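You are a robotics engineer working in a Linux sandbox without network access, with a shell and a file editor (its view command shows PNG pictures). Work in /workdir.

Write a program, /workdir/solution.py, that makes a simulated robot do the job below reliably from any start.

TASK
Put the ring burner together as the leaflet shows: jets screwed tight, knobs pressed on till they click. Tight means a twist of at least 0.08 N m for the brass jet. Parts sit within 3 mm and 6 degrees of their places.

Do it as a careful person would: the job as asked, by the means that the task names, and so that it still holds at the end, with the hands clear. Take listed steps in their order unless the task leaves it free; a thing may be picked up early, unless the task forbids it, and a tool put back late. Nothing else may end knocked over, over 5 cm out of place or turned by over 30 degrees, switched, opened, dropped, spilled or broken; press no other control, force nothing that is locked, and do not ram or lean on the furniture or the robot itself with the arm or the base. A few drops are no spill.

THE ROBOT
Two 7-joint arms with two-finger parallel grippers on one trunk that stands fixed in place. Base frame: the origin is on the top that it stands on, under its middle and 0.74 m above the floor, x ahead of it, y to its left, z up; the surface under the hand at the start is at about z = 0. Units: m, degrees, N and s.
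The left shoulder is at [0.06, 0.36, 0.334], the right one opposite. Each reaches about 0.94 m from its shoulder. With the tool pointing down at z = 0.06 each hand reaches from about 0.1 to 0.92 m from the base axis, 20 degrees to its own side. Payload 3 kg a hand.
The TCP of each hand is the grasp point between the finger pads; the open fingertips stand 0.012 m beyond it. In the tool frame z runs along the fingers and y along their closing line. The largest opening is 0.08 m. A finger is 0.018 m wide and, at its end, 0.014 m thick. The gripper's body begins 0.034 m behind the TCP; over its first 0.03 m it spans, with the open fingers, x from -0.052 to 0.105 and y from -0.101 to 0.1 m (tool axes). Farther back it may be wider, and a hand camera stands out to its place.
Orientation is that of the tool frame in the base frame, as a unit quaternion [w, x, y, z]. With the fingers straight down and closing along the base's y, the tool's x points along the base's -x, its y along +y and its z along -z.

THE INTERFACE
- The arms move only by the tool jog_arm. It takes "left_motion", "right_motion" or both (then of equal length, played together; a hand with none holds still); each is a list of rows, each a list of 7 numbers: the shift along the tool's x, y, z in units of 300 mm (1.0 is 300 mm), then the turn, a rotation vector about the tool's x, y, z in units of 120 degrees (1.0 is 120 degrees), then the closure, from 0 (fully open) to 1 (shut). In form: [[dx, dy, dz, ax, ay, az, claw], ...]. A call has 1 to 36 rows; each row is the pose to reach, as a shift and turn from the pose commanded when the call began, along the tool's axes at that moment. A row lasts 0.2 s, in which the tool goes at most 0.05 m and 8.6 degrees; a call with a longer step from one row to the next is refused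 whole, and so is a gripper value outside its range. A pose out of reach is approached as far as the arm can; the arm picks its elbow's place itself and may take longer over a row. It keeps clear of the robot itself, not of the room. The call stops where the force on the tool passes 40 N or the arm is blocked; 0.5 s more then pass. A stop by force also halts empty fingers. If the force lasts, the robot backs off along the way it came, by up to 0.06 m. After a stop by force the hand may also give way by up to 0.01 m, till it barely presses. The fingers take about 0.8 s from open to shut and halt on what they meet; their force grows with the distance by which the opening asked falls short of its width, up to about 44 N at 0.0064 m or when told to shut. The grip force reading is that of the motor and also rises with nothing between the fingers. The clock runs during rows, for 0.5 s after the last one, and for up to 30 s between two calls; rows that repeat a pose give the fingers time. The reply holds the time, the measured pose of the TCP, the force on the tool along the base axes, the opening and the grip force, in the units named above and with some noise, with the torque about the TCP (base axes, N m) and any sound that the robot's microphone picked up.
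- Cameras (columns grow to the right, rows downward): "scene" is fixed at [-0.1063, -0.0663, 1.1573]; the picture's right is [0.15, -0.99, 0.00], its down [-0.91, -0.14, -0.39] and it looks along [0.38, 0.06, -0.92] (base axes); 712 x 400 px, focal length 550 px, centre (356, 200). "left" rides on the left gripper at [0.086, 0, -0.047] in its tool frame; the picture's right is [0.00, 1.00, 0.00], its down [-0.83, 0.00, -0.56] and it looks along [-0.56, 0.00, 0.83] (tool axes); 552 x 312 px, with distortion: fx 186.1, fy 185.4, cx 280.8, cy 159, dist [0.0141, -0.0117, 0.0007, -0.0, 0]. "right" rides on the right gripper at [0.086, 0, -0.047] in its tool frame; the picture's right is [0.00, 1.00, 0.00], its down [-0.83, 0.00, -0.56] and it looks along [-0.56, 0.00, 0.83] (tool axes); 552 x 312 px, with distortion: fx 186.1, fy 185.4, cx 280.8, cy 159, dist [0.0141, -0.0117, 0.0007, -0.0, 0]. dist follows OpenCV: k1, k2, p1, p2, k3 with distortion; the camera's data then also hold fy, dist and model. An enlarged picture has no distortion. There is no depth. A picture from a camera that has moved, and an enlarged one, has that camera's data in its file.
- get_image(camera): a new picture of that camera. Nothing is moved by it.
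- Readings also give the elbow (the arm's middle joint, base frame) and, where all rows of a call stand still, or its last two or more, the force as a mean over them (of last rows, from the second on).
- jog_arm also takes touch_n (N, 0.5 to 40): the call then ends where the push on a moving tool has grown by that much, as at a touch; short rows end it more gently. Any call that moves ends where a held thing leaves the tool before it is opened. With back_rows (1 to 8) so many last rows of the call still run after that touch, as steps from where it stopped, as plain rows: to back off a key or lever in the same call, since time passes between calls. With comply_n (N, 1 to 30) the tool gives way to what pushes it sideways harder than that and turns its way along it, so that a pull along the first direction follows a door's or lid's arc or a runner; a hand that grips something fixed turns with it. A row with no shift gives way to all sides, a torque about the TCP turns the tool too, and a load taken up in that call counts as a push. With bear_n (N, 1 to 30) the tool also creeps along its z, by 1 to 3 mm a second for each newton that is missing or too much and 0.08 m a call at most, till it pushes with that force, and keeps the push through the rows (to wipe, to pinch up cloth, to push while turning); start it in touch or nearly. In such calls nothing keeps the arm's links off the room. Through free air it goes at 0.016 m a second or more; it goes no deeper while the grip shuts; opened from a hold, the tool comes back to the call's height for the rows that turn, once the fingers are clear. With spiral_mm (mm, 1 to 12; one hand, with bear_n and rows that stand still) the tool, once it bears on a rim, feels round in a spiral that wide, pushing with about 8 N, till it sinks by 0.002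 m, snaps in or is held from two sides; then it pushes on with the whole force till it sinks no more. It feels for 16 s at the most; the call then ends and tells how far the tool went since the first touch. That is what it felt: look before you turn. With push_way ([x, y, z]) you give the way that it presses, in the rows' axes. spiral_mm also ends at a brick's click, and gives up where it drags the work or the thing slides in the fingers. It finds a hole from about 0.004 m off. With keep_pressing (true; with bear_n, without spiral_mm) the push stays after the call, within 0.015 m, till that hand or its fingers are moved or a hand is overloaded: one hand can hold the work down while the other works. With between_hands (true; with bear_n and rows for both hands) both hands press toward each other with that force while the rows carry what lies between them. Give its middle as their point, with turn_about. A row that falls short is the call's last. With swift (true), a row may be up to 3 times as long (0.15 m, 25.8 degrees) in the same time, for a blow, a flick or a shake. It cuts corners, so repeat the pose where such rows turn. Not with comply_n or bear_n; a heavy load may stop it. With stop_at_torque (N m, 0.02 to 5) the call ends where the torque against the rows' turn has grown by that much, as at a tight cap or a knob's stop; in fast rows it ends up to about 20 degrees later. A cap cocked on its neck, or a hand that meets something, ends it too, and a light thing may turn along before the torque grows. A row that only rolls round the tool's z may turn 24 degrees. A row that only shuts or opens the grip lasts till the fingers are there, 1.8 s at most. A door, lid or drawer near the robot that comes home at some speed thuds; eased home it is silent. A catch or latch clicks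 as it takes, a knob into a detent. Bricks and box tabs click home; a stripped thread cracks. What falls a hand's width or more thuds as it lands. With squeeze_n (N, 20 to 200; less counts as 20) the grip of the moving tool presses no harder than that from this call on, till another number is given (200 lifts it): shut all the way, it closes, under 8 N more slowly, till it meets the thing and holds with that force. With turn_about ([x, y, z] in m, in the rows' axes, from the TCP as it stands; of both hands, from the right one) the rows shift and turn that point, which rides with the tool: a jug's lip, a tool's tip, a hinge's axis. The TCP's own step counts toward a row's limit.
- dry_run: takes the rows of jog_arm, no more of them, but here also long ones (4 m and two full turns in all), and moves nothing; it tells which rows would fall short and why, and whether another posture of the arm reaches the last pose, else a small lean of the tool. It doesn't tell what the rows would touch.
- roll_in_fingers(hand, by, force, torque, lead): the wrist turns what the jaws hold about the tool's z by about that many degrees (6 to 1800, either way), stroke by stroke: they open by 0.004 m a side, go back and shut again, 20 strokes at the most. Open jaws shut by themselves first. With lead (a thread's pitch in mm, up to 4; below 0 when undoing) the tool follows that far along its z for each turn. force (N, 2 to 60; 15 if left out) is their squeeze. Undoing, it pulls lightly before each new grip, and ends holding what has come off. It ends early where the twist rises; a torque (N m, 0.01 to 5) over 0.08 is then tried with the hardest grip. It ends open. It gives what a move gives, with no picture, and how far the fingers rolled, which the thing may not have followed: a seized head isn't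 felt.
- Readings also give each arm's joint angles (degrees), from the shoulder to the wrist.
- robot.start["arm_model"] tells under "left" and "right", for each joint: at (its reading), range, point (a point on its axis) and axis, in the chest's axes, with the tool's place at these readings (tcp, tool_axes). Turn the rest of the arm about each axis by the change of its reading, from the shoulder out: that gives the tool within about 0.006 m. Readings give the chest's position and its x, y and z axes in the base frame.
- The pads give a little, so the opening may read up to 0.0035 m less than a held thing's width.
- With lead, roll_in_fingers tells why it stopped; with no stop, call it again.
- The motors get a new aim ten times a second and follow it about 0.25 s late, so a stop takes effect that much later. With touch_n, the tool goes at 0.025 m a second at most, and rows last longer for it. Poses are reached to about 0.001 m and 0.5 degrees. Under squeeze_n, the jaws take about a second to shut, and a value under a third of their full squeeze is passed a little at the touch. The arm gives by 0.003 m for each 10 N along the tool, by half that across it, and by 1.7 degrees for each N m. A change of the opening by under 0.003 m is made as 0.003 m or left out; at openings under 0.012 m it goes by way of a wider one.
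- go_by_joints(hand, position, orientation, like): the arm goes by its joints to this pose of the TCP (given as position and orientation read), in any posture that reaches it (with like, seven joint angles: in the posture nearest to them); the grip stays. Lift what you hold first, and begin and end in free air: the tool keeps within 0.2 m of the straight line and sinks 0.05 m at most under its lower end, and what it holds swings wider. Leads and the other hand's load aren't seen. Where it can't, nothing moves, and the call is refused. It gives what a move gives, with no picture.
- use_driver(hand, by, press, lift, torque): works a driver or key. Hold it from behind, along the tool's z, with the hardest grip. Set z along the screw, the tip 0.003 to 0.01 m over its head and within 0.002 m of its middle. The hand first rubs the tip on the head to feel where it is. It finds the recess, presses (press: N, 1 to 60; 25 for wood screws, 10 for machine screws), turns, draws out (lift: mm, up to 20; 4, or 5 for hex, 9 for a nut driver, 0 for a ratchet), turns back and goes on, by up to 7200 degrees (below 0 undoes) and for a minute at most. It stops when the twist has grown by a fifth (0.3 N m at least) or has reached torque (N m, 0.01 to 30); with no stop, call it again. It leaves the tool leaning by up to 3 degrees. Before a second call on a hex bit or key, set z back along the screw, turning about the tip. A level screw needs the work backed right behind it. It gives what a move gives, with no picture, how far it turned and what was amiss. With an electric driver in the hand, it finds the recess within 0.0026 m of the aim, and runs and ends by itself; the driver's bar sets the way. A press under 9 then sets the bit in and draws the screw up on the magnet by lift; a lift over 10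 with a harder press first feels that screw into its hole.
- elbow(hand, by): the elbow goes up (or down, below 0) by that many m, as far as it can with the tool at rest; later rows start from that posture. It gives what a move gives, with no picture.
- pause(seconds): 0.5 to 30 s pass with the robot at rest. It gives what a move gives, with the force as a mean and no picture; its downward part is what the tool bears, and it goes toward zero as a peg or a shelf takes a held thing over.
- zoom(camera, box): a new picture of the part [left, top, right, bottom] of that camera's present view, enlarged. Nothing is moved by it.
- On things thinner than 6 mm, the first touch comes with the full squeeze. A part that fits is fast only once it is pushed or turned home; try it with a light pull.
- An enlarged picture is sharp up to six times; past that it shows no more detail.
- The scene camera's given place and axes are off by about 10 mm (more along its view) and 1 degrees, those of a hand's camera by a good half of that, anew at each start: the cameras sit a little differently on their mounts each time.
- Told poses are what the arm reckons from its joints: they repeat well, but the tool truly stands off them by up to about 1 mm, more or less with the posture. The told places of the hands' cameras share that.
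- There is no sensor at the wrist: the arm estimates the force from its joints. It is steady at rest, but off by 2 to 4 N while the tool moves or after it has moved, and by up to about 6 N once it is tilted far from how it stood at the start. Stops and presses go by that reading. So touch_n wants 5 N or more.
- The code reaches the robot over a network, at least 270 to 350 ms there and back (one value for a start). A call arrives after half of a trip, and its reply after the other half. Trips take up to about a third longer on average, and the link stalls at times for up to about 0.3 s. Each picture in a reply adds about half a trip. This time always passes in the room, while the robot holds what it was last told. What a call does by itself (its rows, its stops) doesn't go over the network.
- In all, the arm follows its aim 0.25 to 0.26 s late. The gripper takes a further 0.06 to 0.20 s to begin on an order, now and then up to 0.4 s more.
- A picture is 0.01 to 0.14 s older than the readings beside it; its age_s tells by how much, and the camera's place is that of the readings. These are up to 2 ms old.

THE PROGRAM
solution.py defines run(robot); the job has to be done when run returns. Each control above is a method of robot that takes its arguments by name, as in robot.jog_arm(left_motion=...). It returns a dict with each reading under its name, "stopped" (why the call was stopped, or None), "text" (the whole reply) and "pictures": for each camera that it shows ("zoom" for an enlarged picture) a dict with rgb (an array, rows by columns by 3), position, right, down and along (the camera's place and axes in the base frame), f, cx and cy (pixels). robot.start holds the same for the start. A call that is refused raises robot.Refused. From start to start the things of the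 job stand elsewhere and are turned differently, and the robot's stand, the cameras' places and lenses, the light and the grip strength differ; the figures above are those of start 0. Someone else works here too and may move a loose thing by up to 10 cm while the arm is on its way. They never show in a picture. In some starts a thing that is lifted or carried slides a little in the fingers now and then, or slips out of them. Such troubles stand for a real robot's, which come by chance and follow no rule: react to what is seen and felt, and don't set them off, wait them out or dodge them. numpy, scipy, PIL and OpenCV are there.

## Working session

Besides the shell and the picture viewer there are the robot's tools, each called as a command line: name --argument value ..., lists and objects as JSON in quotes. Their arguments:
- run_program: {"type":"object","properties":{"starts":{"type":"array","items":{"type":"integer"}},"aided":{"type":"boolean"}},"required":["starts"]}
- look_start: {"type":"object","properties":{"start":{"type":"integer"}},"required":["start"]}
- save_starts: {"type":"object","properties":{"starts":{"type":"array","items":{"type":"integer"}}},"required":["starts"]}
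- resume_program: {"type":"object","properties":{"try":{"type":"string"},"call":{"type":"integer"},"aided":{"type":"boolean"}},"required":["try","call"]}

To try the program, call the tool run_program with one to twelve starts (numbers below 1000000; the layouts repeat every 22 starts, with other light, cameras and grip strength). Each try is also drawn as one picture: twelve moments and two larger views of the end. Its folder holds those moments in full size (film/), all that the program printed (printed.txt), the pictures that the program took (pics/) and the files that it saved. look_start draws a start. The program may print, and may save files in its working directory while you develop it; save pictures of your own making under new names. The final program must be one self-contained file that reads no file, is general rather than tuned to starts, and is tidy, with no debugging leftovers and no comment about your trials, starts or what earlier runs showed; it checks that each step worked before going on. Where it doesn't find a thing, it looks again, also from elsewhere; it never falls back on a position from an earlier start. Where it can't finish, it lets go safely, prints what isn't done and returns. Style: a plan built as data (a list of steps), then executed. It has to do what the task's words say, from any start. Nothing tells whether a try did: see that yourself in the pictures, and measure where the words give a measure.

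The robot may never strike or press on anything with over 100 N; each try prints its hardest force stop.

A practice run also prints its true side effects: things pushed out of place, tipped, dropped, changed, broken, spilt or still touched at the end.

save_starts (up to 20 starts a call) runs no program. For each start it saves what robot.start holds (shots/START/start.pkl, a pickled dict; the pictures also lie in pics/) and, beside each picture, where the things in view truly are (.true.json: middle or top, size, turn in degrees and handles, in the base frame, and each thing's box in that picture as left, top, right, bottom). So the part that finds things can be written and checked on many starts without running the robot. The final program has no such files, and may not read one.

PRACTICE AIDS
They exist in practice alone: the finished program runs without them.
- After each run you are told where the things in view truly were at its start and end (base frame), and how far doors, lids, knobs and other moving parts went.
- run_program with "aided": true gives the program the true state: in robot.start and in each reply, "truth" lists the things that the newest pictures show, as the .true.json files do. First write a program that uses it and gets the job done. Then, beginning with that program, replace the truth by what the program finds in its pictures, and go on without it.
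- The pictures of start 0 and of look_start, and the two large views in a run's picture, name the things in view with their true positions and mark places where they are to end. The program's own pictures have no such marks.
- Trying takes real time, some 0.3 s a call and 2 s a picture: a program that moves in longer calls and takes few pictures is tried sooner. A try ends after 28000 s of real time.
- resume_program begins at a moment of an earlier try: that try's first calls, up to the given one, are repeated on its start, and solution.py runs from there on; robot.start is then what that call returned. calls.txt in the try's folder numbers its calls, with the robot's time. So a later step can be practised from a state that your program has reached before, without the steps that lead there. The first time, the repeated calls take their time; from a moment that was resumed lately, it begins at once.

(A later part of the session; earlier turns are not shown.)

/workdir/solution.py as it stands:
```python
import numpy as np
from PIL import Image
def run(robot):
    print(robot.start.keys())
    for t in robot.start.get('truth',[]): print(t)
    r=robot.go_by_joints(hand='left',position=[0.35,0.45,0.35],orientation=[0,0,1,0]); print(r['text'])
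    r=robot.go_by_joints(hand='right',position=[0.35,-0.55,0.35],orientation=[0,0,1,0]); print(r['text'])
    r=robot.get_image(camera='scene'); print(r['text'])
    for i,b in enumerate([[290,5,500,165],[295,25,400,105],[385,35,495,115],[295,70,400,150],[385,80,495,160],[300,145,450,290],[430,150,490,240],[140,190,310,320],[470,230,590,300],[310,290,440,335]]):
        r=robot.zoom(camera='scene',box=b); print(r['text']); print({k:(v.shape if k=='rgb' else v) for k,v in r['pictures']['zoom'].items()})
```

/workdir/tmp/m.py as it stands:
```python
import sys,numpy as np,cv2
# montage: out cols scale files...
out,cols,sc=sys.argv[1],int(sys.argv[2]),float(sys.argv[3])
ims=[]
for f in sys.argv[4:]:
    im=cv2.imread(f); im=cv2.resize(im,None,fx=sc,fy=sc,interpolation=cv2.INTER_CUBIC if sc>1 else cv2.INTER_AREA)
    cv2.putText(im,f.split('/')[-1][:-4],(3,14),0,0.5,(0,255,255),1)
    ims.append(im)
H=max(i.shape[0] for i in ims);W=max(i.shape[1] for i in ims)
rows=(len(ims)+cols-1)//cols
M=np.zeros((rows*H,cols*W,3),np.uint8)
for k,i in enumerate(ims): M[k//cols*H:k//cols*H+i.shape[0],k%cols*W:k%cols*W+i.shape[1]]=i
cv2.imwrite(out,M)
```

View /workdir/tmp/a.png

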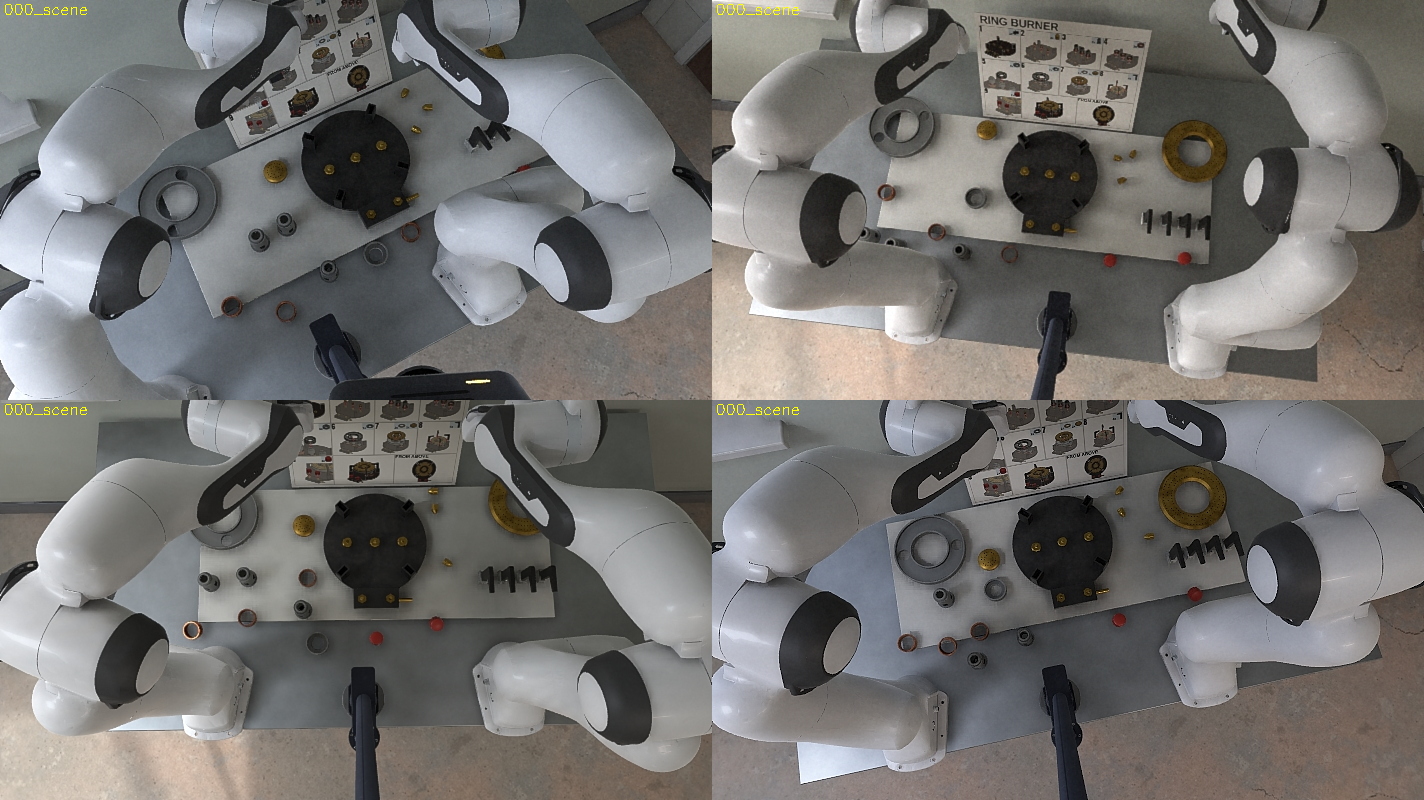

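```bash
cd /workdir; cat > xl.py <<'E'
import numpy as np, time, pickle
from scipy.spatial.transform import Rotation as Rot
np.set_printoptions(precision=4,suppress=True,linewidth=200)
def Rz(d): return Rot.from_euler('z',d,degrees=True).as_matrix()
def Ry(d): return Rot.from_euler('y',d,degrees=True).as_matrix()
def Rx(d): return Rot.from_euler('x',d,degrees=True).as_matrix()
DOWN=np.diag([-1.,1,-1])
def tool(yaw=0,tilt=0): return Rz(yaw)@DOWN@Ry(tilt)   # tilt>0: camera side up
def q2R(q): return Rot.from_quat([q[1],q[2],q[3],q[0]]).as_matrix()
def R2q(R): q=Rot.from_matrix(R).as_quat(); return [float(q[3]),float(q[0]),float(q[1]),float(q[2])]
class X:
    def __init__(s,robot):
        s.robot=robot; s.r=dict(robot.start); s.claw={h:1-s.r[h+'_finger_gap']/0.08 for h in('left','right')}; s.log=[]
    def up(s,r):
        s.r.update({k:v for k,v in r.items()}); return r
    def pose(s,h): return np.array(s.r[h+'_position']),q2R(s.r[h+'_orientation'])
    def go(s,h,p=None,R=None,claw=None,step=0.04,hold=1,**kw):
        p0,R0=s.pose(h); p=p0 if p is None else np.array(p,float); R=R0 if R is None else R
        if claw is not None: s.claw[h]=claw
        d=R0.T@(p-p0); w=Rot.from_matrix(R0.T@R).as_rotvec(degrees=True)
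        n=int(max(np.ceil(np.linalg.norm(d)/step),np.ceil(np.linalg.norm(w)/8),1))
        rows=[[*map(float,d*min(i,n)/n/0.3),*map(float,w*min(i,n)/n/120),float(min(1,max(0,s.claw[h])))] for i in range(1,n+1+hold)]
        t=time.time()
        r=s.up(s.robot.jog_arm(**{h+'_motion':rows[:36]},**kw))
        p1,R1=s.pose(h)
        print('go',h,p,'err mm',np.round((p1-p)*1000,1),'deg',np.round(Rot.from_matrix(R1@R.T).as_rotvec(degrees=True),2),'F',r[h+'_contact_force'],'gap',r[h+'_finger_gap'],r['stopped'],'t',r['time'],'real %.1f'%(time.time()-t),list(r.get('pictures',{})))
        return r
    def joints(s,h,p,R,**kw):
        return s.up(s.robot.go_by_joints(hand=h,position=list(map(float,p)),orientation=R2q(R),**kw))
    def pic(s,h,tag=''):
        t=time.time()
        r=s.robot.get_image(camera=h); p=r['pictures'][h]; s.keep(p,h,tag,r); print('pic real %.1f'%(time.time()-t)); return p
    def keep(s,p,h,tag,r):
        p=dict(p); p['tag']=tag; p['hand']=h; p['truth']=r.get('truth')
        if h!='scene': p['tcp']=s.pose(h); p['gap']=s.r[h+'_finger_gap']
        s.log.append(p)
    def zoom(s,h,P,rad,tag=''):
        p0,R0=s.pose(h); c=p0+R0@[0.086,0,-0.047]
        A=np.array([[0,1,0],[-.8264,0,-.563],[-.563,0,.8264]])@R0.T
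        v=A@(np.array(P)-c); u=np.array([280.8,159])+186*v[:2]/v[2]; k=186*rad*np.linalg.norm(v)/v[2]**2
        k=max(k,26); b=[max(0,u[0]-k),max(0,u[1]-k),min(552,u[0]+k),min(312,u[1]+k)]
        t=time.time()
        r=s.robot.zoom(camera=h,box=[int(round(x)) for x in b]); p=r['pictures']['zoom']; s.keep(p,h,tag,r)
        print('zoom',tag,np.round(b),r['text'][:30],p['f'],p['cx'],p['cy'],'real %.1f'%(time.time()-t)); return p
    def view(s,h,P,yaw,tilt,dist,**kw):
        R=tool(yaw,tilt); c=np.array(P)-dist*(R@[-.563,0,.8264])
        return s.go(h,c-R@[0.086,0,-0.047],R,**kw)
    def save(s): pickle.dump(s.log,open('log.pkl','wb'))
E
cat > exp1.py <<'E'
def run(robot):
    x=X(robot)
    x.joints('left',[0.35,0.45,0.35],tool())
    C=[0.38,-0.035,0.035]
    r=x.go('right',[0.40,-0.035,0.25],tool()); print(r['text']); print(r.keys())
    for yaw,tilt,d in [(0,0,0.22),(60,0,0.22),(120,0,0.22),(-45,0,0.22),(0,-20,0.22),(60,20,0.3)]:
        x.view('right',C,yaw,tilt,d,hold=3)
        x.pic('right','frame'); x.zoom('right',C,0.06,'studs')
    x.save()
E
cat xl.py exp1.py > solution.py
```

```text
(no output)
```

run_program --starts '[0]' --aided true

```text
start 0: the program ran to its end; ended at 30 s after 20 calls; force stops 0; side effects: none; picture: runs/005_start0/film.png
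truly, at the start (base frame, m): burner frame middle [0.362, -0.035, 0.041], turned -90.0 degrees; mixing tube middle [0.205, 0.257, 0.027], turned -107.0 degrees; copper air collar middle [0.201, 0.4, 0.016], turned 0.0 degrees; mixing tube middle [0.143, 0.118, 0.032], turned 144.0 degrees; copper air collar middle [0.266, 0.278, 0.019], turned -71.0 degrees; mixing tube middle [0.142, -0.047, 0.032], turned -132.0 degrees; copper air collar middle [0.293, 0.411, 0.017], turned 157.0 degrees; burner ring middle [0.504, 0.364, 0.019], turned -53.0 degrees; centre burner cup middle [0.205, 0.2, 0.019], turned 161.0 degrees; brass flame ring middle [0.521, -0.396, 0.018], turned -88.0 degrees; brass flame cap middle [0.396, 0.175, 0.019], turned 54.0 degrees; pan support middle [0.27, -0.3, 0.056], turned 0.0 degrees; pan support middle [0.27, -0.348, 0.056], turned 0.0 degrees; pan support middle [0.27, -0.396, 0.056], turned 0.0 degrees; pan support middle [0.27, -0.444, 0.056], turned 0.0 degrees; brass jet middle [0.39, -0.22, 0.022], turned -90.0 degrees
truly, at the end (base frame, m): burner frame middle [0.362, -0.035, 0.041], turned -90.0 degrees; mixing tube middle [0.205, 0.257, 0.027], turned -107.0 degrees; copper air collar middle [0.201, 0.4, 0.016], turned 0.0 degrees; mixing tube middle [0.143, 0.118, 0.032], turned 144.0 degrees; copper air collar middle [0.266, 0.278, 0.019], turned -71.0 degrees; mixing tube middle [0.142, -0.047, 0.032], turned -132.0 degrees; copper air collar middle [0.293, 0.411, 0.017], turned 157.0 degrees; burner ring middle [0.504, 0.364, 0.019], turned -53.0 degrees; centre burner cup middle [0.205, 0.2, 0.019], turned 161.0 degrees; brass flame ring middle [0.521, -0.396, 0.018], turned -88.0 degrees; brass flame cap middle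 [0.396, 0.175, 0.019], turned 54.0 degrees; pan support middle [0.27, -0.3, 0.056], turned 0.0 degrees; pan support middle [0.27, -0.348, 0.056], turned 0.0 degrees; brass jet middle [0.39, -0.22, 0.022], turned -90.0 degrees; brass jet middle [0.507, -0.201, 0.018], turned -45.0 degrees; brass jet middle [0.366, -0.253, 0.018], turned 133.0 degrees
ger_gap: 0.08
left_gripper_force: 0.0
left_joint angles: [-19.6, -46.7, 2.1, 156.7, 1.6, 70.1, -18.9]
left_elbow: [-0.102, 0.2991, 0.611]
right_position: [0.3993, -0.0354, 0.2499]
right_orientation: [0.0, 0.0, 1.0, 0.0]
right_contact_force: [-0.2, 0.2, 1.7]
right_ft_torque: [0.0, -0.11, -0.07]
right_finger_gap: 0.08
right_gripper_force: 0.1
right_joint angles: [18.7, -7.6, 24.9, 139.7, 4.3, 47.2, 40.5]
right_elbow: [0.0788, -0.3168, 0.6571]
right joints allow a turn about the tool's z of: [80.0, -250.0]
chest position: [0.0002, 0.0001, 0.3342]
chest axes: [[1.0, 0.0001, 0.0], [-0.0001, 1.0, 0.0], [0.0, 0.0, 1.0]]
dict_keys(['stopped', 'text', 'time', 'left_position', 'left_orientation', 'left_contact_force', 'left_ft_torque', 'left_finger_gap', 'left_gripper_force', 'left_joint angles', 'left_elbow', 'right_position', 'right_orientation', 'right_contact_force', 'right_ft_torque', 'right_finger_gap', 'right_gripper_force', 'right_joint angles', 'right_elbow', "right joints allow a turn about the tool's z of", 'chest position', 'chest axes', 'truth', 'pictures'])
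go right [ 0.3421 -0.035   0.1698] err mm [0.2 0.3 0.2] deg [0. 0. 0.] F [-1.6, -0.9, 2.4] gap 0.08 None t 6.5 real 1.2 []
pic real 0.7
zoom studs [230. 108. 331. 210.] 3.07 times; it has an f, cx an 572.0 276.8 157.3 real 0.6
go right [ 0.3611 -0.0678  0.1698] err mm [ 0.7 -0.3 -0.3] deg [ 0.21 -0.14  0.1 ] F [-1.9, -0.7, 1.8] gap 0.08 None t 10.4 real 1.7 []
pic real 0.7
zoom studs [231. 108. 332. 209.] 3.10 times; it has an f, cx an 577.6 273.7 158.8 real 0.6
go right [ 0.3989 -0.0678  0.1698] err mm [-0.2 -0.  -0.1] deg [-0.4   0.23 -0.41] F [-1.7, -0.6, 1.2] gap 0.08 None t 14.4 real 1.8 []
pic real 1.1
zoom studs [229. 109. 331. 210.] 3.10 times; it has an f, cx an 577.6 278.4 155.8 real 0.6
go right [ 0.3532 -0.0082  0.1698] err mm [-0.  -0.7  0.2] deg [0.   0.   0.44] F [-0.8, -1.0, 2.7] gap 0.08 None t 20.9 real 3.1 []
pic real 0.7
zoom studs [230. 108. 332. 209.] 3.10 times; it has an f, cx an 577.6 275.3 158.8 real 0.6
go right [ 0.2983 -0.035   0.1487] err mm [-1.1  1.  -0.1] deg [ 0.25 -0.15 -0.07] F [0.7, 0.2, 1.0] gap 0.08 None t 24.7 real 1.6 []
pic real 0.6
zoom studs [229. 109. 330. 210.] 3.10 times; it has an f, cx an 577.6 279.9 155.8 real 0.6
go right [ 0.3754 -0.043   0.2522] err mm [ 1.  -0.   0.1] deg [-0.06  0.04 -0.05] F [-1.6, -0.4, 1.3] gap 0.08 None t 28.8 real 1.9 []
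pic real 0.8
zoom studs [244. 122. 319. 196.] 4.23 times; it has an f, cx an 787.8 272.9 157.2 real 0.6
```

```bash
cd /workdir; d=$(ls -d runs/* | tail -1); ls $d $d/pics | head -80; cat $d/printed.txt
```

```text
runs/005_start0:
calls.txt
film
film.png
log.pkl
pics
printed.txt
solution.py

runs/005_start0/pics:
000_left.json
000_left.png
000_right.json
000_right.png
000_scene.json
000_scene.png
005_right.json
005_right.png
006_zoom.json
006_zoom.png
008_right.json
008_right.png
009_zoom.json
009_zoom.png
012_right.json
012_right.png
013_zoom.json
013_zoom.png
016_right.json
016_right.png
017_zoom.json
017_zoom.png
019_right.json
019_right.png
020_zoom.json
020_zoom.png
023_right.json
023_right.png
024_zoom.json
024_zoom.png
go right [ 0.4   -0.035  0.25 ] err mm [-0.7 -0.4 -0.1] deg [0. 0. 0.] F [-0.2, 0.2, 1.7] gap 0.08 None t 4.5 real 1.5 []
time: 4.5
left_position: [0.3499, 0.4498, 0.3502]
left_orientation: [-0.001, 0.002, 1.0, 0.0]
left_contact_force: [-0.7, 0.7, -1.0]
left_ft_torque: [0.08, -0.13, 0.04]
left_finger_gap: 0.08
left_gripper_force: 0.0
left_joint angles: [-19.6, -46.7, 2.1, 156.7, 1.6, 70.1, -18.9]
left_elbow: [-0.102, 0.2991, 0.611]
right_position: [0.3993, -0.0354, 0.2499]
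right_orientation: [0.0, 0.0, 1.0, 0.0]
right_contact_force: [-0.2, 0.2, 1.7]
right_ft_torque: [0.0, -0.11, -0.07]
right_finger_gap: 0.08
right_gripper_force: 0.1
right_joint angles: [18.7, -7.6, 24.9, 139.7, 4.3, 47.2, 40.5]
right_elbow: [0.0788, -0.3168, 0.6571]
right joints allow a turn about the tool's z of: [80.0, -250.0]
chest position: [0.0002, 0.0001, 0.3342]
chest axes: [[1.0, 0.0001, 0.0], [-0.0001, 1.0, 0.0], [0.0, 0.0, 1.0]]
dict_keys(['stopped', 'text', 'time', 'left_position', 'left_orientation', 'left_contact_force', 'left_ft_torque', 'left_finger_gap', 'left_gripper_force', 'left_joint angles', 'left_elbow', 'right_position', 'right_orientation', 'right_contact_force', 'right_ft_torque', 'right_finger_gap', 'right_gripper_force', 'right_joint angles', 'right_elbow', "right joints allow a turn about the tool's z of", 'chest position', 'chest axes', 'truth', 'pictures'])
go right [ 0.3421 -0.035   0.1698] err mm [0.2 0.3 0.2] deg [0. 0. 0.] F [-1.6, -0.9, 2.4] gap 0.08 None t 6.5 real 1.2 []
pic real 0.7
zoom studs [230. 108. 331. 210.] 3.07 times; it has an f, cx an 572.0 276.8 157.3 real 0.6
go right [ 0.3611 -0.0678  0.1698] err mm [ 0.7 -0.3 -0.3] deg [ 0.21 -0.14  0.1 ] F [-1.9, -0.7, 1.8] gap 0.08 None t 10.4 real 1.7 []
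pic real 0.7
zoom studs [231. 108. 332. 209.] 3.10 times; it has an f, cx an 577.6 273.7 158.8 real 0.6
go right [ 0.3989 -0.0678  0.1698] err mm [-0.2 -0.  -0.1] deg [-0.4   0.23 -0.41] F [-1.7, -0.6, 1.2] gap 0.08 None t 14.4 real 1.8 []
pic real 1.1
zoom studs [229. 109. 331. 210.] 3.10 times; it has an f, cx an 577.6 278.4 155.8 real 0.6
go right [ 0.3532 -0.0082  0.1698] err mm [-0.  -0.7  0.2] deg [0.   0.   0.44] F [-0.8, -1.0, 2.7] gap 0.08 None t 20.9 real 3.1 []
pic real 0.7
zoom studs [230. 108. 332. 209.] 3.10 times; it has an f, cx an 577.6 275.3 158.8 real 0.6
go right [ 0.2983 -0.035   0.1487] err mm [-1.1  1.  -0.1] deg [ 0.25 -0.15 -0.07] F [0.7, 0.2, 1.0] gap 0.08 None t 24.7 real 1.6 []
pic real 0.6
zoom studs [229. 109. 330. 210.] 3.10 times; it has an f, cx an 577.6 279.9 155.8 real 0.6
go right [ 0.3754 -0.043   0.2522] err mm [ 1.  -0.   0.1] deg [-0.06  0.04 -0.05] F [-1.6, -0.4, 1.3] gap 0.08 None t 28.8 real 1.9 []
pic real 0.8
zoom studs [244. 122. 319. 196.] 4.23 times; it has an f, cx an 787.8 272.9 157.2 real 0.6
```

```bash
cd /workdir; python3 tmp/m.py tmp/a.png 3 1 runs/005_start0/pics/0{05,08,12}_right.png runs/005_start0/pics/0{06,09,13}_zoom.png runs/005_start0/pics/0{16,19,23}_right.png runs/005_start0/pics/0{17,20,24}_zoom.png; cat runs/005_start0/calls.txt | tr '\n' ';'; cat runs/005_start0/pics/009_zoom.json runs/005_start0/pics/008_right.json
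```

```text
1 2.0 s go_by_joints;2 4.5 s jog_arm;3 6.5 s jog_arm;4 6.8 s get_image;5 7.2 s zoom;6 10.4 s jog_arm;7 10.7 s get_image;8 11.2 s zoom;9 14.4 s jog_arm;10 14.7 s get_image;11 15.2 s zoom;12 20.9 s jog_arm;13 21.2 s get_image;14 21.7 s zoom;15 24.7 s jog_arm;16 25.0 s get_image;17 25.5 s zoom;18 28.8 s jog_arm;19 29.1 s get_image;20 29.6 s zoom;{"position": [0.3189, -0.1433, 0.2159], "right": [-0.8668, 0.4986, -0.0011], "down": [0.41, 0.7139, 0.5676], "along": [0.2838, 0.4916, -0.8233], "f": 577.6, "cx": 273.7, "cy": 158.8, "age_s": 0.048}{"position": [0.3189, -0.1433, 0.2159], "right": [-0.8669, 0.4985, -0.0011], "down": [0.4099, 0.714, 0.5676], "along": [0.2838, 0.4916, -0.8233], "f": 186.1, "cx": 280.8, "cy": 159.0, "fy": 185.4, "dist": [0.0141, -0.0117, 0.0007, -0.0, 0], "model": "radial", "age_s": 0.022}
```

View /workdir/tmp/a.png

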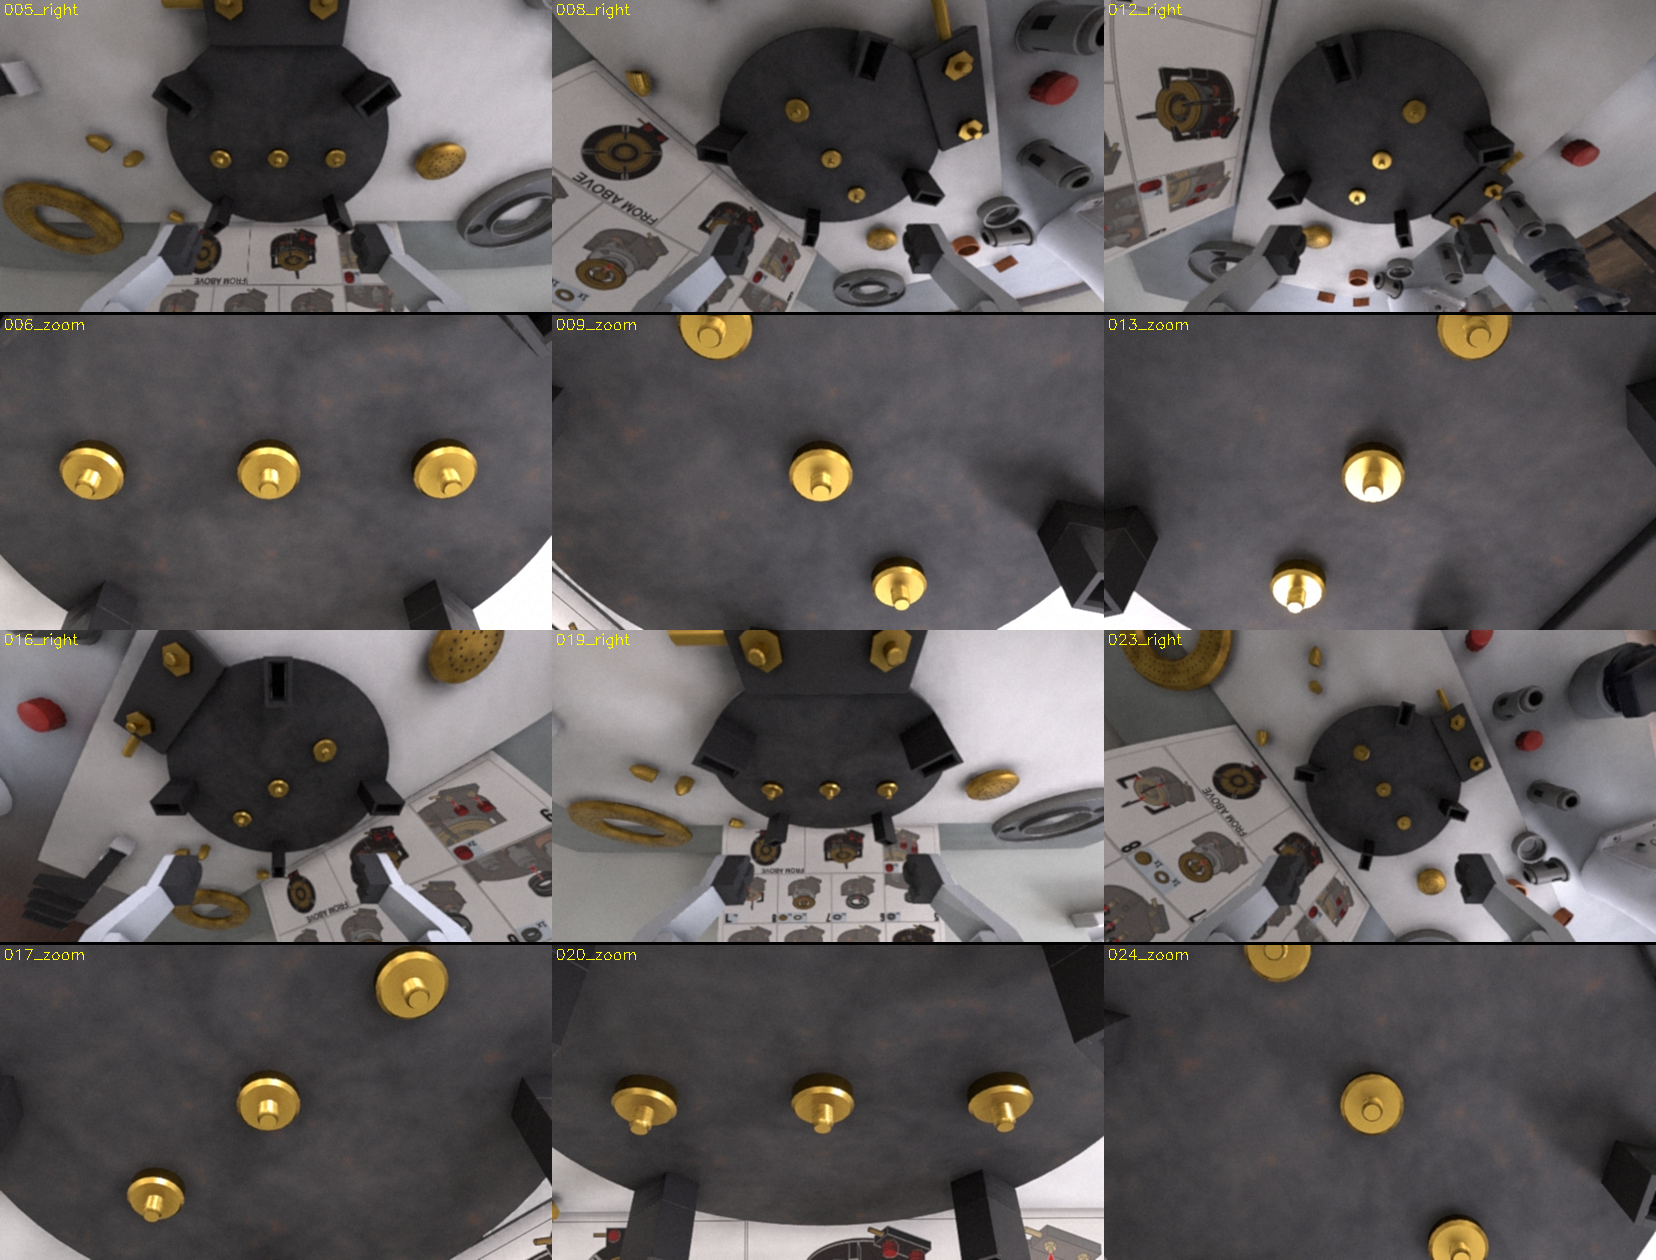

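```bash
cd /workdir; cat > exp2.py <<'E'
def run(robot):
    x=X(robot)
    x.joints('left',[0.35,0.55,0.35],tool())
    h='right'
    x.go(h,[0.40,-0.2,0.25],tool())
    def look(P,rad,tag,views):
        for yaw,tilt,d in views:
            x.view(h,P,yaw,tilt,d,hold=2); x.pic(h,tag+'_w'); x.zoom(h,P,rad,tag)
    look([0.39,-0.22,0.022],0.016,'jet',[(0,0,0.2),(90,0,0.2),(-20,-30,0.3)])
    x.zoom(h,[0.507,-0.201,0.018],0.016,'jetl'); x.zoom(h,[0.366,-0.253,0.018],0.016,'jetl2')
    look([0.521,-0.396,0.018],0.08,'fring',[(0,10,0.25),(-40,-20,0.3)])
    look([0.27,-0.3,0.056],0.06,'sup',[(-90,-20,0.25),(-140,-10,0.25)])
    x.go(h,[0.35,-0.1,0.25],tool(0))
    look([0.255,-0.035,0.05],0.04,'valve',[(0,10,0.2),(0,-20,0.25),(90,0,0.2)])
    look([0.30,-0.115,0.06],0.03,'socket',[(45,25,0.2),(0,0,0.2)])
    look([0.396,0.175,0.019],0.03,'cap',[(30,0,0.2),(30,-30,0.3)])
    look([0.205,0.2,0.019],0.03,'cup',[(90,10,0.2),(90,-20,0.28)])
    x.zoom(h,[0.205,0.257,0.027],0.04,'tubel'); x.zoom(h,[0.266,0.278,0.019],0.025,'collar'); x.zoom(h,[0.143,0.118,0.032],0.04,'tube')
    look([0.143,0.118,0.032],0.04,'tube',[(100,-20,0.25),(90,20,0.22)])
    look([0.504,0.364,0.019],0.08,'bring',[(60,0,0.25),(60,-20,0.32)])
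    x.go(h,[0.40,-0.2,0.3],tool(30))
    x.save()
E
cat xl.py exp2.py > solution.py
```

```text
(no output)
```

run_program --starts '[0]'

```text
start 0: the program ran to its end; ended at 84 s after 69 calls; force stops 0; side effects: none; picture: runs/006_start0/film.png
truly, at the start (base frame, m): burner frame middle [0.362, -0.035, 0.041], turned -90.0 degrees; mixing tube middle [0.205, 0.257, 0.027], turned -107.0 degrees; copper air collar middle [0.201, 0.4, 0.016], turned 0.0 degrees; mixing tube middle [0.143, 0.118, 0.032], turned 144.0 degrees; copper air collar middle [0.266, 0.278, 0.019], turned -71.0 degrees; mixing tube middle [0.142, -0.047, 0.032], turned -132.0 degrees; copper air collar middle [0.293, 0.411, 0.017], turned 157.0 degrees; burner ring middle [0.504, 0.364, 0.019], turned -53.0 degrees; centre burner cup middle [0.205, 0.2, 0.019], turned 161.0 degrees; brass flame ring middle [0.521, -0.396, 0.018], turned -88.0 degrees; brass flame cap middle [0.396, 0.175, 0.019], turned 54.0 degrees; pan support middle [0.27, -0.3, 0.056], turned 0.0 degrees; pan support middle [0.27, -0.348, 0.056], turned 0.0 degrees; pan support middle [0.27, -0.396, 0.056], turned 0.0 degrees; pan support middle [0.27, -0.444, 0.056], turned 0.0 degrees; brass jet middle [0.39, -0.22, 0.022], turned -90.0 degrees
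truly, at the end (base frame, m): burner frame middle [0.362, -0.035, 0.041], turned -90.0 degrees; mixing tube middle [0.205, 0.257, 0.027], turned -107.0 degrees; copper air collar middle [0.201, 0.4, 0.016], turned 0.0 degrees; mixing tube middle [0.143, 0.118, 0.032], turned 144.0 degrees; copper air collar middle [0.266, 0.278, 0.019], turned -71.0 degrees; mixing tube middle [0.142, -0.047, 0.032], turned -132.0 degrees; copper air collar middle [0.293, 0.411, 0.017], turned 157.0 degrees; burner ring middle [0.504, 0.364, 0.019], turned -53.0 degrees; centre burner cup middle [0.205, 0.2, 0.019], turned 161.0 degrees; brass flame ring middle [0.521, -0.396, 0.018], turned -88.0 degrees; brass flame cap middle [0.396, 0.175, 0.019], turned 54.0 degrees; pan support middle [0.27, -0.3, 0.056], turned 0.0 degrees; pan support middle [0.27, -0.348, 0.056], turned 0.0 degrees; pan support middle [0.27, -0.396, 0.056], turned 0.0 degrees; pan support middle [0.27, -0.444, 0.056], turned 0.0 degrees; brass jet middle [0.39, -0.22, 0.022], turned -90.0 degrees
 0.1783] err mm [ 0.1 -1.2  0.3] deg [0.34 0.11 0.11] F [-2.0, -0.3, 2.0] gap 0.08 None t 52.4 real 1.7 []
pic real 0.7
zoom socket [253. 131. 309. 187.] 5.59 times; it has an f, cx an 1040.3 274.8 157.2 real 0.8
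go right [0.373  0.1617 0.1373] err mm [-0.5  0.2 -2. ] deg [-0.27 -0.31 -0.09] F [-1.0, -1.5, 1.5] gap 0.08 None t 56.1 real 1.8 []
pic real 0.8
zoom cap [253. 132. 309. 188.] 5.59 times; it has an f, cx an 1040.3 274.8 151.6 real 0.6
go right [0.2468 0.0889 0.1516] err mm [-0.5 -0.1  0.9] deg [-0.22  0.06  0.3 ] F [-0.6, 1.4, 2.0] gap 0.08 None t 59.1 real 1.4 []
pic real 0.8
zoom cap [254. 133. 306. 185.] 6.02 times; it has an f, cx an 1121.2 281.0 157.5 real 0.6
go right [0.205  0.1943 0.1401] err mm [0.4 0.1 0.1] deg [ 0.1   0.15 -0.09] F [-0.7, -0.2, 3.9] gap 0.08 None t 63.0 real 1.9 []
pic real 0.6
zoom cup [253. 131. 309. 187.] 5.59 times; it has an f, cx an 1040.3 274.8 157.2 real 0.6
go right [0.205  0.0696 0.1678] err mm [ 0.1 -0.3 -0.1] deg [-0.13 -0.17  0.05] F [-0.8, 0.5, 1.8] gap 0.08 None t 66.3 real 1.6 []
pic real 0.8
zoom cup [255. 133. 307. 185.] 6.02 times; it has an f, cx an 1121.2 274.7 157.5 real 0.5
zoom tubel [255. 156. 307. 208.] 6.04 times; it has an f, cx an 1123.3 274.7 17.9 real 0.5
zoom collar [222. 158. 274. 210.] 6.04 times; it has an f, cx an 1123.3 473.8 5.9 real 0.5
zoom tube [299.  88. 375. 164.] 4.12 times; it has an f, cx an 767.3 44.8 293.6 real 0.7
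go right [0.1614 0.0136 0.1632] err mm [0.1 0.8 0.1] deg [ 0.44 -0.07 -0.05] F [-0.4, 0.5, 0.3] gap 0.08 None t 70.2 real 1.0 []
pic real 0.7
zoom tube [251. 128. 311. 188.] 5.22 times; it has an f, cx an 971.9 274.9 162.3 real 0.6
go right [0.143  0.1285 0.1716] err mm [-0.  -1.4 -0.6] deg [ 0.05  0.07 -0.09] F [-1.0, -1.8, 1.5] gap 0.08 None t 73.6 real 1.7 []
pic real 0.7
zoom tube [247. 126. 315. 194.] 4.61 times; it has an f, cx an 858.8 275.0 152.6 real 0.6
go right [0.4766 0.3166 0.1786] err mm [-313.5 -178.7   -7.4] deg [-18.43   4.94  28.18] F [-1.4, -1.6, 1.4] gap 0.08 None t 75.5 real 0.8 []
pic real 0.7
zoom bring [  0. 218. 157. 312.] 2.79 times; it has an f, cx an 519.7 887.1 -164.4 real 0.6
go right [0.4226 0.223  0.1911] err mm [ 0.3 -0.9 -0.7] deg [ 0.16  0.3  -0.25] F [-2.9, 1.4, 1.8] gap 0.08 None t 79.1 real 1.7 []
pic real 0.8
zoom bring [235. 113. 328. 206.] 3.37 times; it has an f, cx an 627.3 273.6 155.5 real 0.7
go right [ 0.4 -0.2  0.3] err mm [-0.3  0.4  0.4] deg [-0.11 -0.03 -0.09] F [-0.3, 0.5, 0.2] gap 0.08 None t 83.5 real 2.3 []
```

```bash
cd /workdir; d=$(ls -d runs/* | tail -1); grep ^go $d/printed.txt | cut -c1-150; cat > tmp/lm.py <<'E'
import sys,pickle,numpy as np,cv2
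# log montage: out run cols scale filter
L=pickle.load(open(sys.argv[2]+'/log.pkl','rb')); cols=int(sys.argv[3]); sc=float(sys.argv[4]); f=sys.argv[5:]
ims=[]
for i,p in enumerate(L):
    if (f and (p['tag'] in f or str(i) in f)) or (not f and not p['tag'].endswith('_w')):
        im=cv2.resize(p['rgb'][:,:,::-1].copy(),None,fx=sc,fy=sc,interpolation=cv2.INTER_CUBIC if sc>1 else cv2.INTER_AREA)
        cv2.putText(im,f"{i} {p['tag']}",(3,14),0,0.5,(0,255,255),1); ims.append(im)
H=max(i.shape[0] for i in ims);W=max(i.shape[1] for i in ims)
M=np.zeros(((len(ims)+cols-1)//cols*H,cols*W,3),np.uint8)
for k,i in enumerate(ims): M[k//cols*H:k//cols*H+i.shape[0],k%cols*W:k%cols*W+i.shape[1]]=i
cv2.imwrite(sys.argv[1],M)
E
python3 tmp/lm.py tmp/a.png $d 4 0.85
```

```text
go right [ 0.4  -0.2   0.25] err mm [ 0.1 -0.1  0.3] deg [ 0.   -0.11  0.  ] F [-0.9, 0.0, 2.4] gap 0.08 None t 3.8 real 1.1 []
go right [ 0.3634 -0.22    0.1403] err mm [-0.5  0.2 -0.3] deg [0. 0. 0.] F [-1.4, -0.4, 1.9] gap 0.08 None t 5.6 real 1.2 []
go right [ 0.39   -0.2466  0.1403] err mm [ 0.1  0.5 -0.2] deg [-0.   -0.16 -0.16] F [-0.7, -0.3, 2.1] gap 0.08 None t 10.2 real 2.1 []
go right [ 0.2281 -0.1611  0.1546] err mm [ 95.9 -50.7  -7.9] deg [-11.91  16.86  62.97] F [-1.7, -0.8, 1.3] gap 0.08 None t 13.7 real 1.7 []
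go right [ 0.4948 -0.396   0.1847] err mm [-0.8 -0.5 -0.5] deg [0.25 0.33 0.21] F [-1.2, -0.6, 2.1] gap 0.08 None t 18.1 real 1.7 []
go right [ 0.4087 -0.3018  0.1784] err mm [ 1.   0.5 -0.8] deg [-0.07 -0.11 -0.29] F [-2.2, -1.7, 2.3] gap 0.08 None t 22.2 real 1.9 []
go right [ 0.27   -0.194   0.1872] err mm [-0.9  0.6  0.1] deg [-0.28 -0.08  0.01] F [0.1, -1.1, 0.0] gap 0.08 None t 25.7 real 1.5 []
go right [ 0.3325 -0.2475  0.2037] err mm [ 0.3 -0.4 -0.7] deg [ 0.08  0.04 -0.08] F [-1.4, 1.0, 0.2] gap 0.08 None t 29.2 real 1.6 []
go right [ 0.35 -0.1   0.25] err mm [-0.4  0.4  0.4] deg [ 0.   -0.23  0.11] F [-1.4, -0.7, 0.3] gap 0.08 None t 34.8 real 2.8 []
go right [ 0.2493 -0.035   0.1711] err mm [ 0.1 -0.7  0.1] deg [-0.01  0.33 -0.11] F [-0.3, -0.4, 2.4] gap 0.08 None t 36.8 real 1.4 []
go right [ 0.149  -0.035   0.1812] err mm [-0.2 -0.4  0.2] deg [ 0.13 -0.28 -0.09] F [-2.0, 1.7, 1.9] gap 0.08 None t 40.7 real 1.9 []
go right [ 0.255  -0.0616  0.1683] err mm [-0.2  0.4 -0.7] deg [0.   0.   0.08] F [-0.3, 0.7, 1.9] gap 0.08 None t 45.3 real 2.3 []
go right [ 0.3183 -0.0967  0.1784] err mm [1.1 1.1 0.2] deg [-0.12  0.2  -0.08] F [0.4, -2.3, 0.0] gap 0.08 None t 48.8 real 1.8 []
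go right [ 0.2734 -0.115   0.1783] err mm [ 0.1 -1.2  0.3] deg [0.34 0.11 0.11] F [-2.0, -0.3, 2.0] gap 0.08 None t 52.4 real 1.7 []
go right [0.373  0.1617 0.1373] err mm [-0.5  0.2 -2. ] deg [-0.27 -0.31 -0.09] F [-1.0, -1.5, 1.5] gap 0.08 None t 56.1 real 1.8 []
go right [0.2468 0.0889 0.1516] err mm [-0.5 -0.1  0.9] deg [-0.22  0.06  0.3 ] F [-0.6, 1.4, 2.0] gap 0.08 None t 59.1 real 1.4 []
go right [0.205  0.1943 0.1401] err mm [0.4 0.1 0.1] deg [ 0.1   0.15 -0.09] F [-0.7, -0.2, 3.9] gap 0.08 None t 63.0 real 1.9 []
go right [0.205  0.0696 0.1678] err mm [ 0.1 -0.3 -0.1] deg [-0.13 -0.17  0.05] F [-0.8, 0.5, 1.8] gap 0.08 None t 66.3 real 1.6 []
go right [0.1614 0.0136 0.1632] err mm [0.1 0.8 0.1] deg [ 0.44 -0.07 -0.05] F [-0.4, 0.5, 0.3] gap 0.08 None t 70.2 real 1.0 []
go right [0.143  0.1285 0.1716] err mm [-0.  -1.4 -0.6] deg [ 0.05  0.07 -0.09] F [-1.0, -1.8, 1.5] gap 0.08 None t 73.6 real 1.7 []
go right [0.4766 0.3166 0.1786] err mm [-313.5 -178.7   -7.4] deg [-18.43   4.94  28.18] F [-1.4, -1.6, 1.4] gap 0.08 None t 75.5 real 0.8 []
go right [0.4226 0.223  0.1911] err mm [ 0.3 -0.9 -0.7] deg [ 0.16  0.3  -0.25] F [-2.9, 1.4, 1.8] gap 0.08 None t 79.1 real 1.7 []
go right [ 0.4 -0.2  0.3] err mm [-0.3  0.4  0.4] deg [-0.11 -0.03 -0.09] F [-0.3, 0.5, 0.2] gap 0.08 None t 83.5 real 2.3 []
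```

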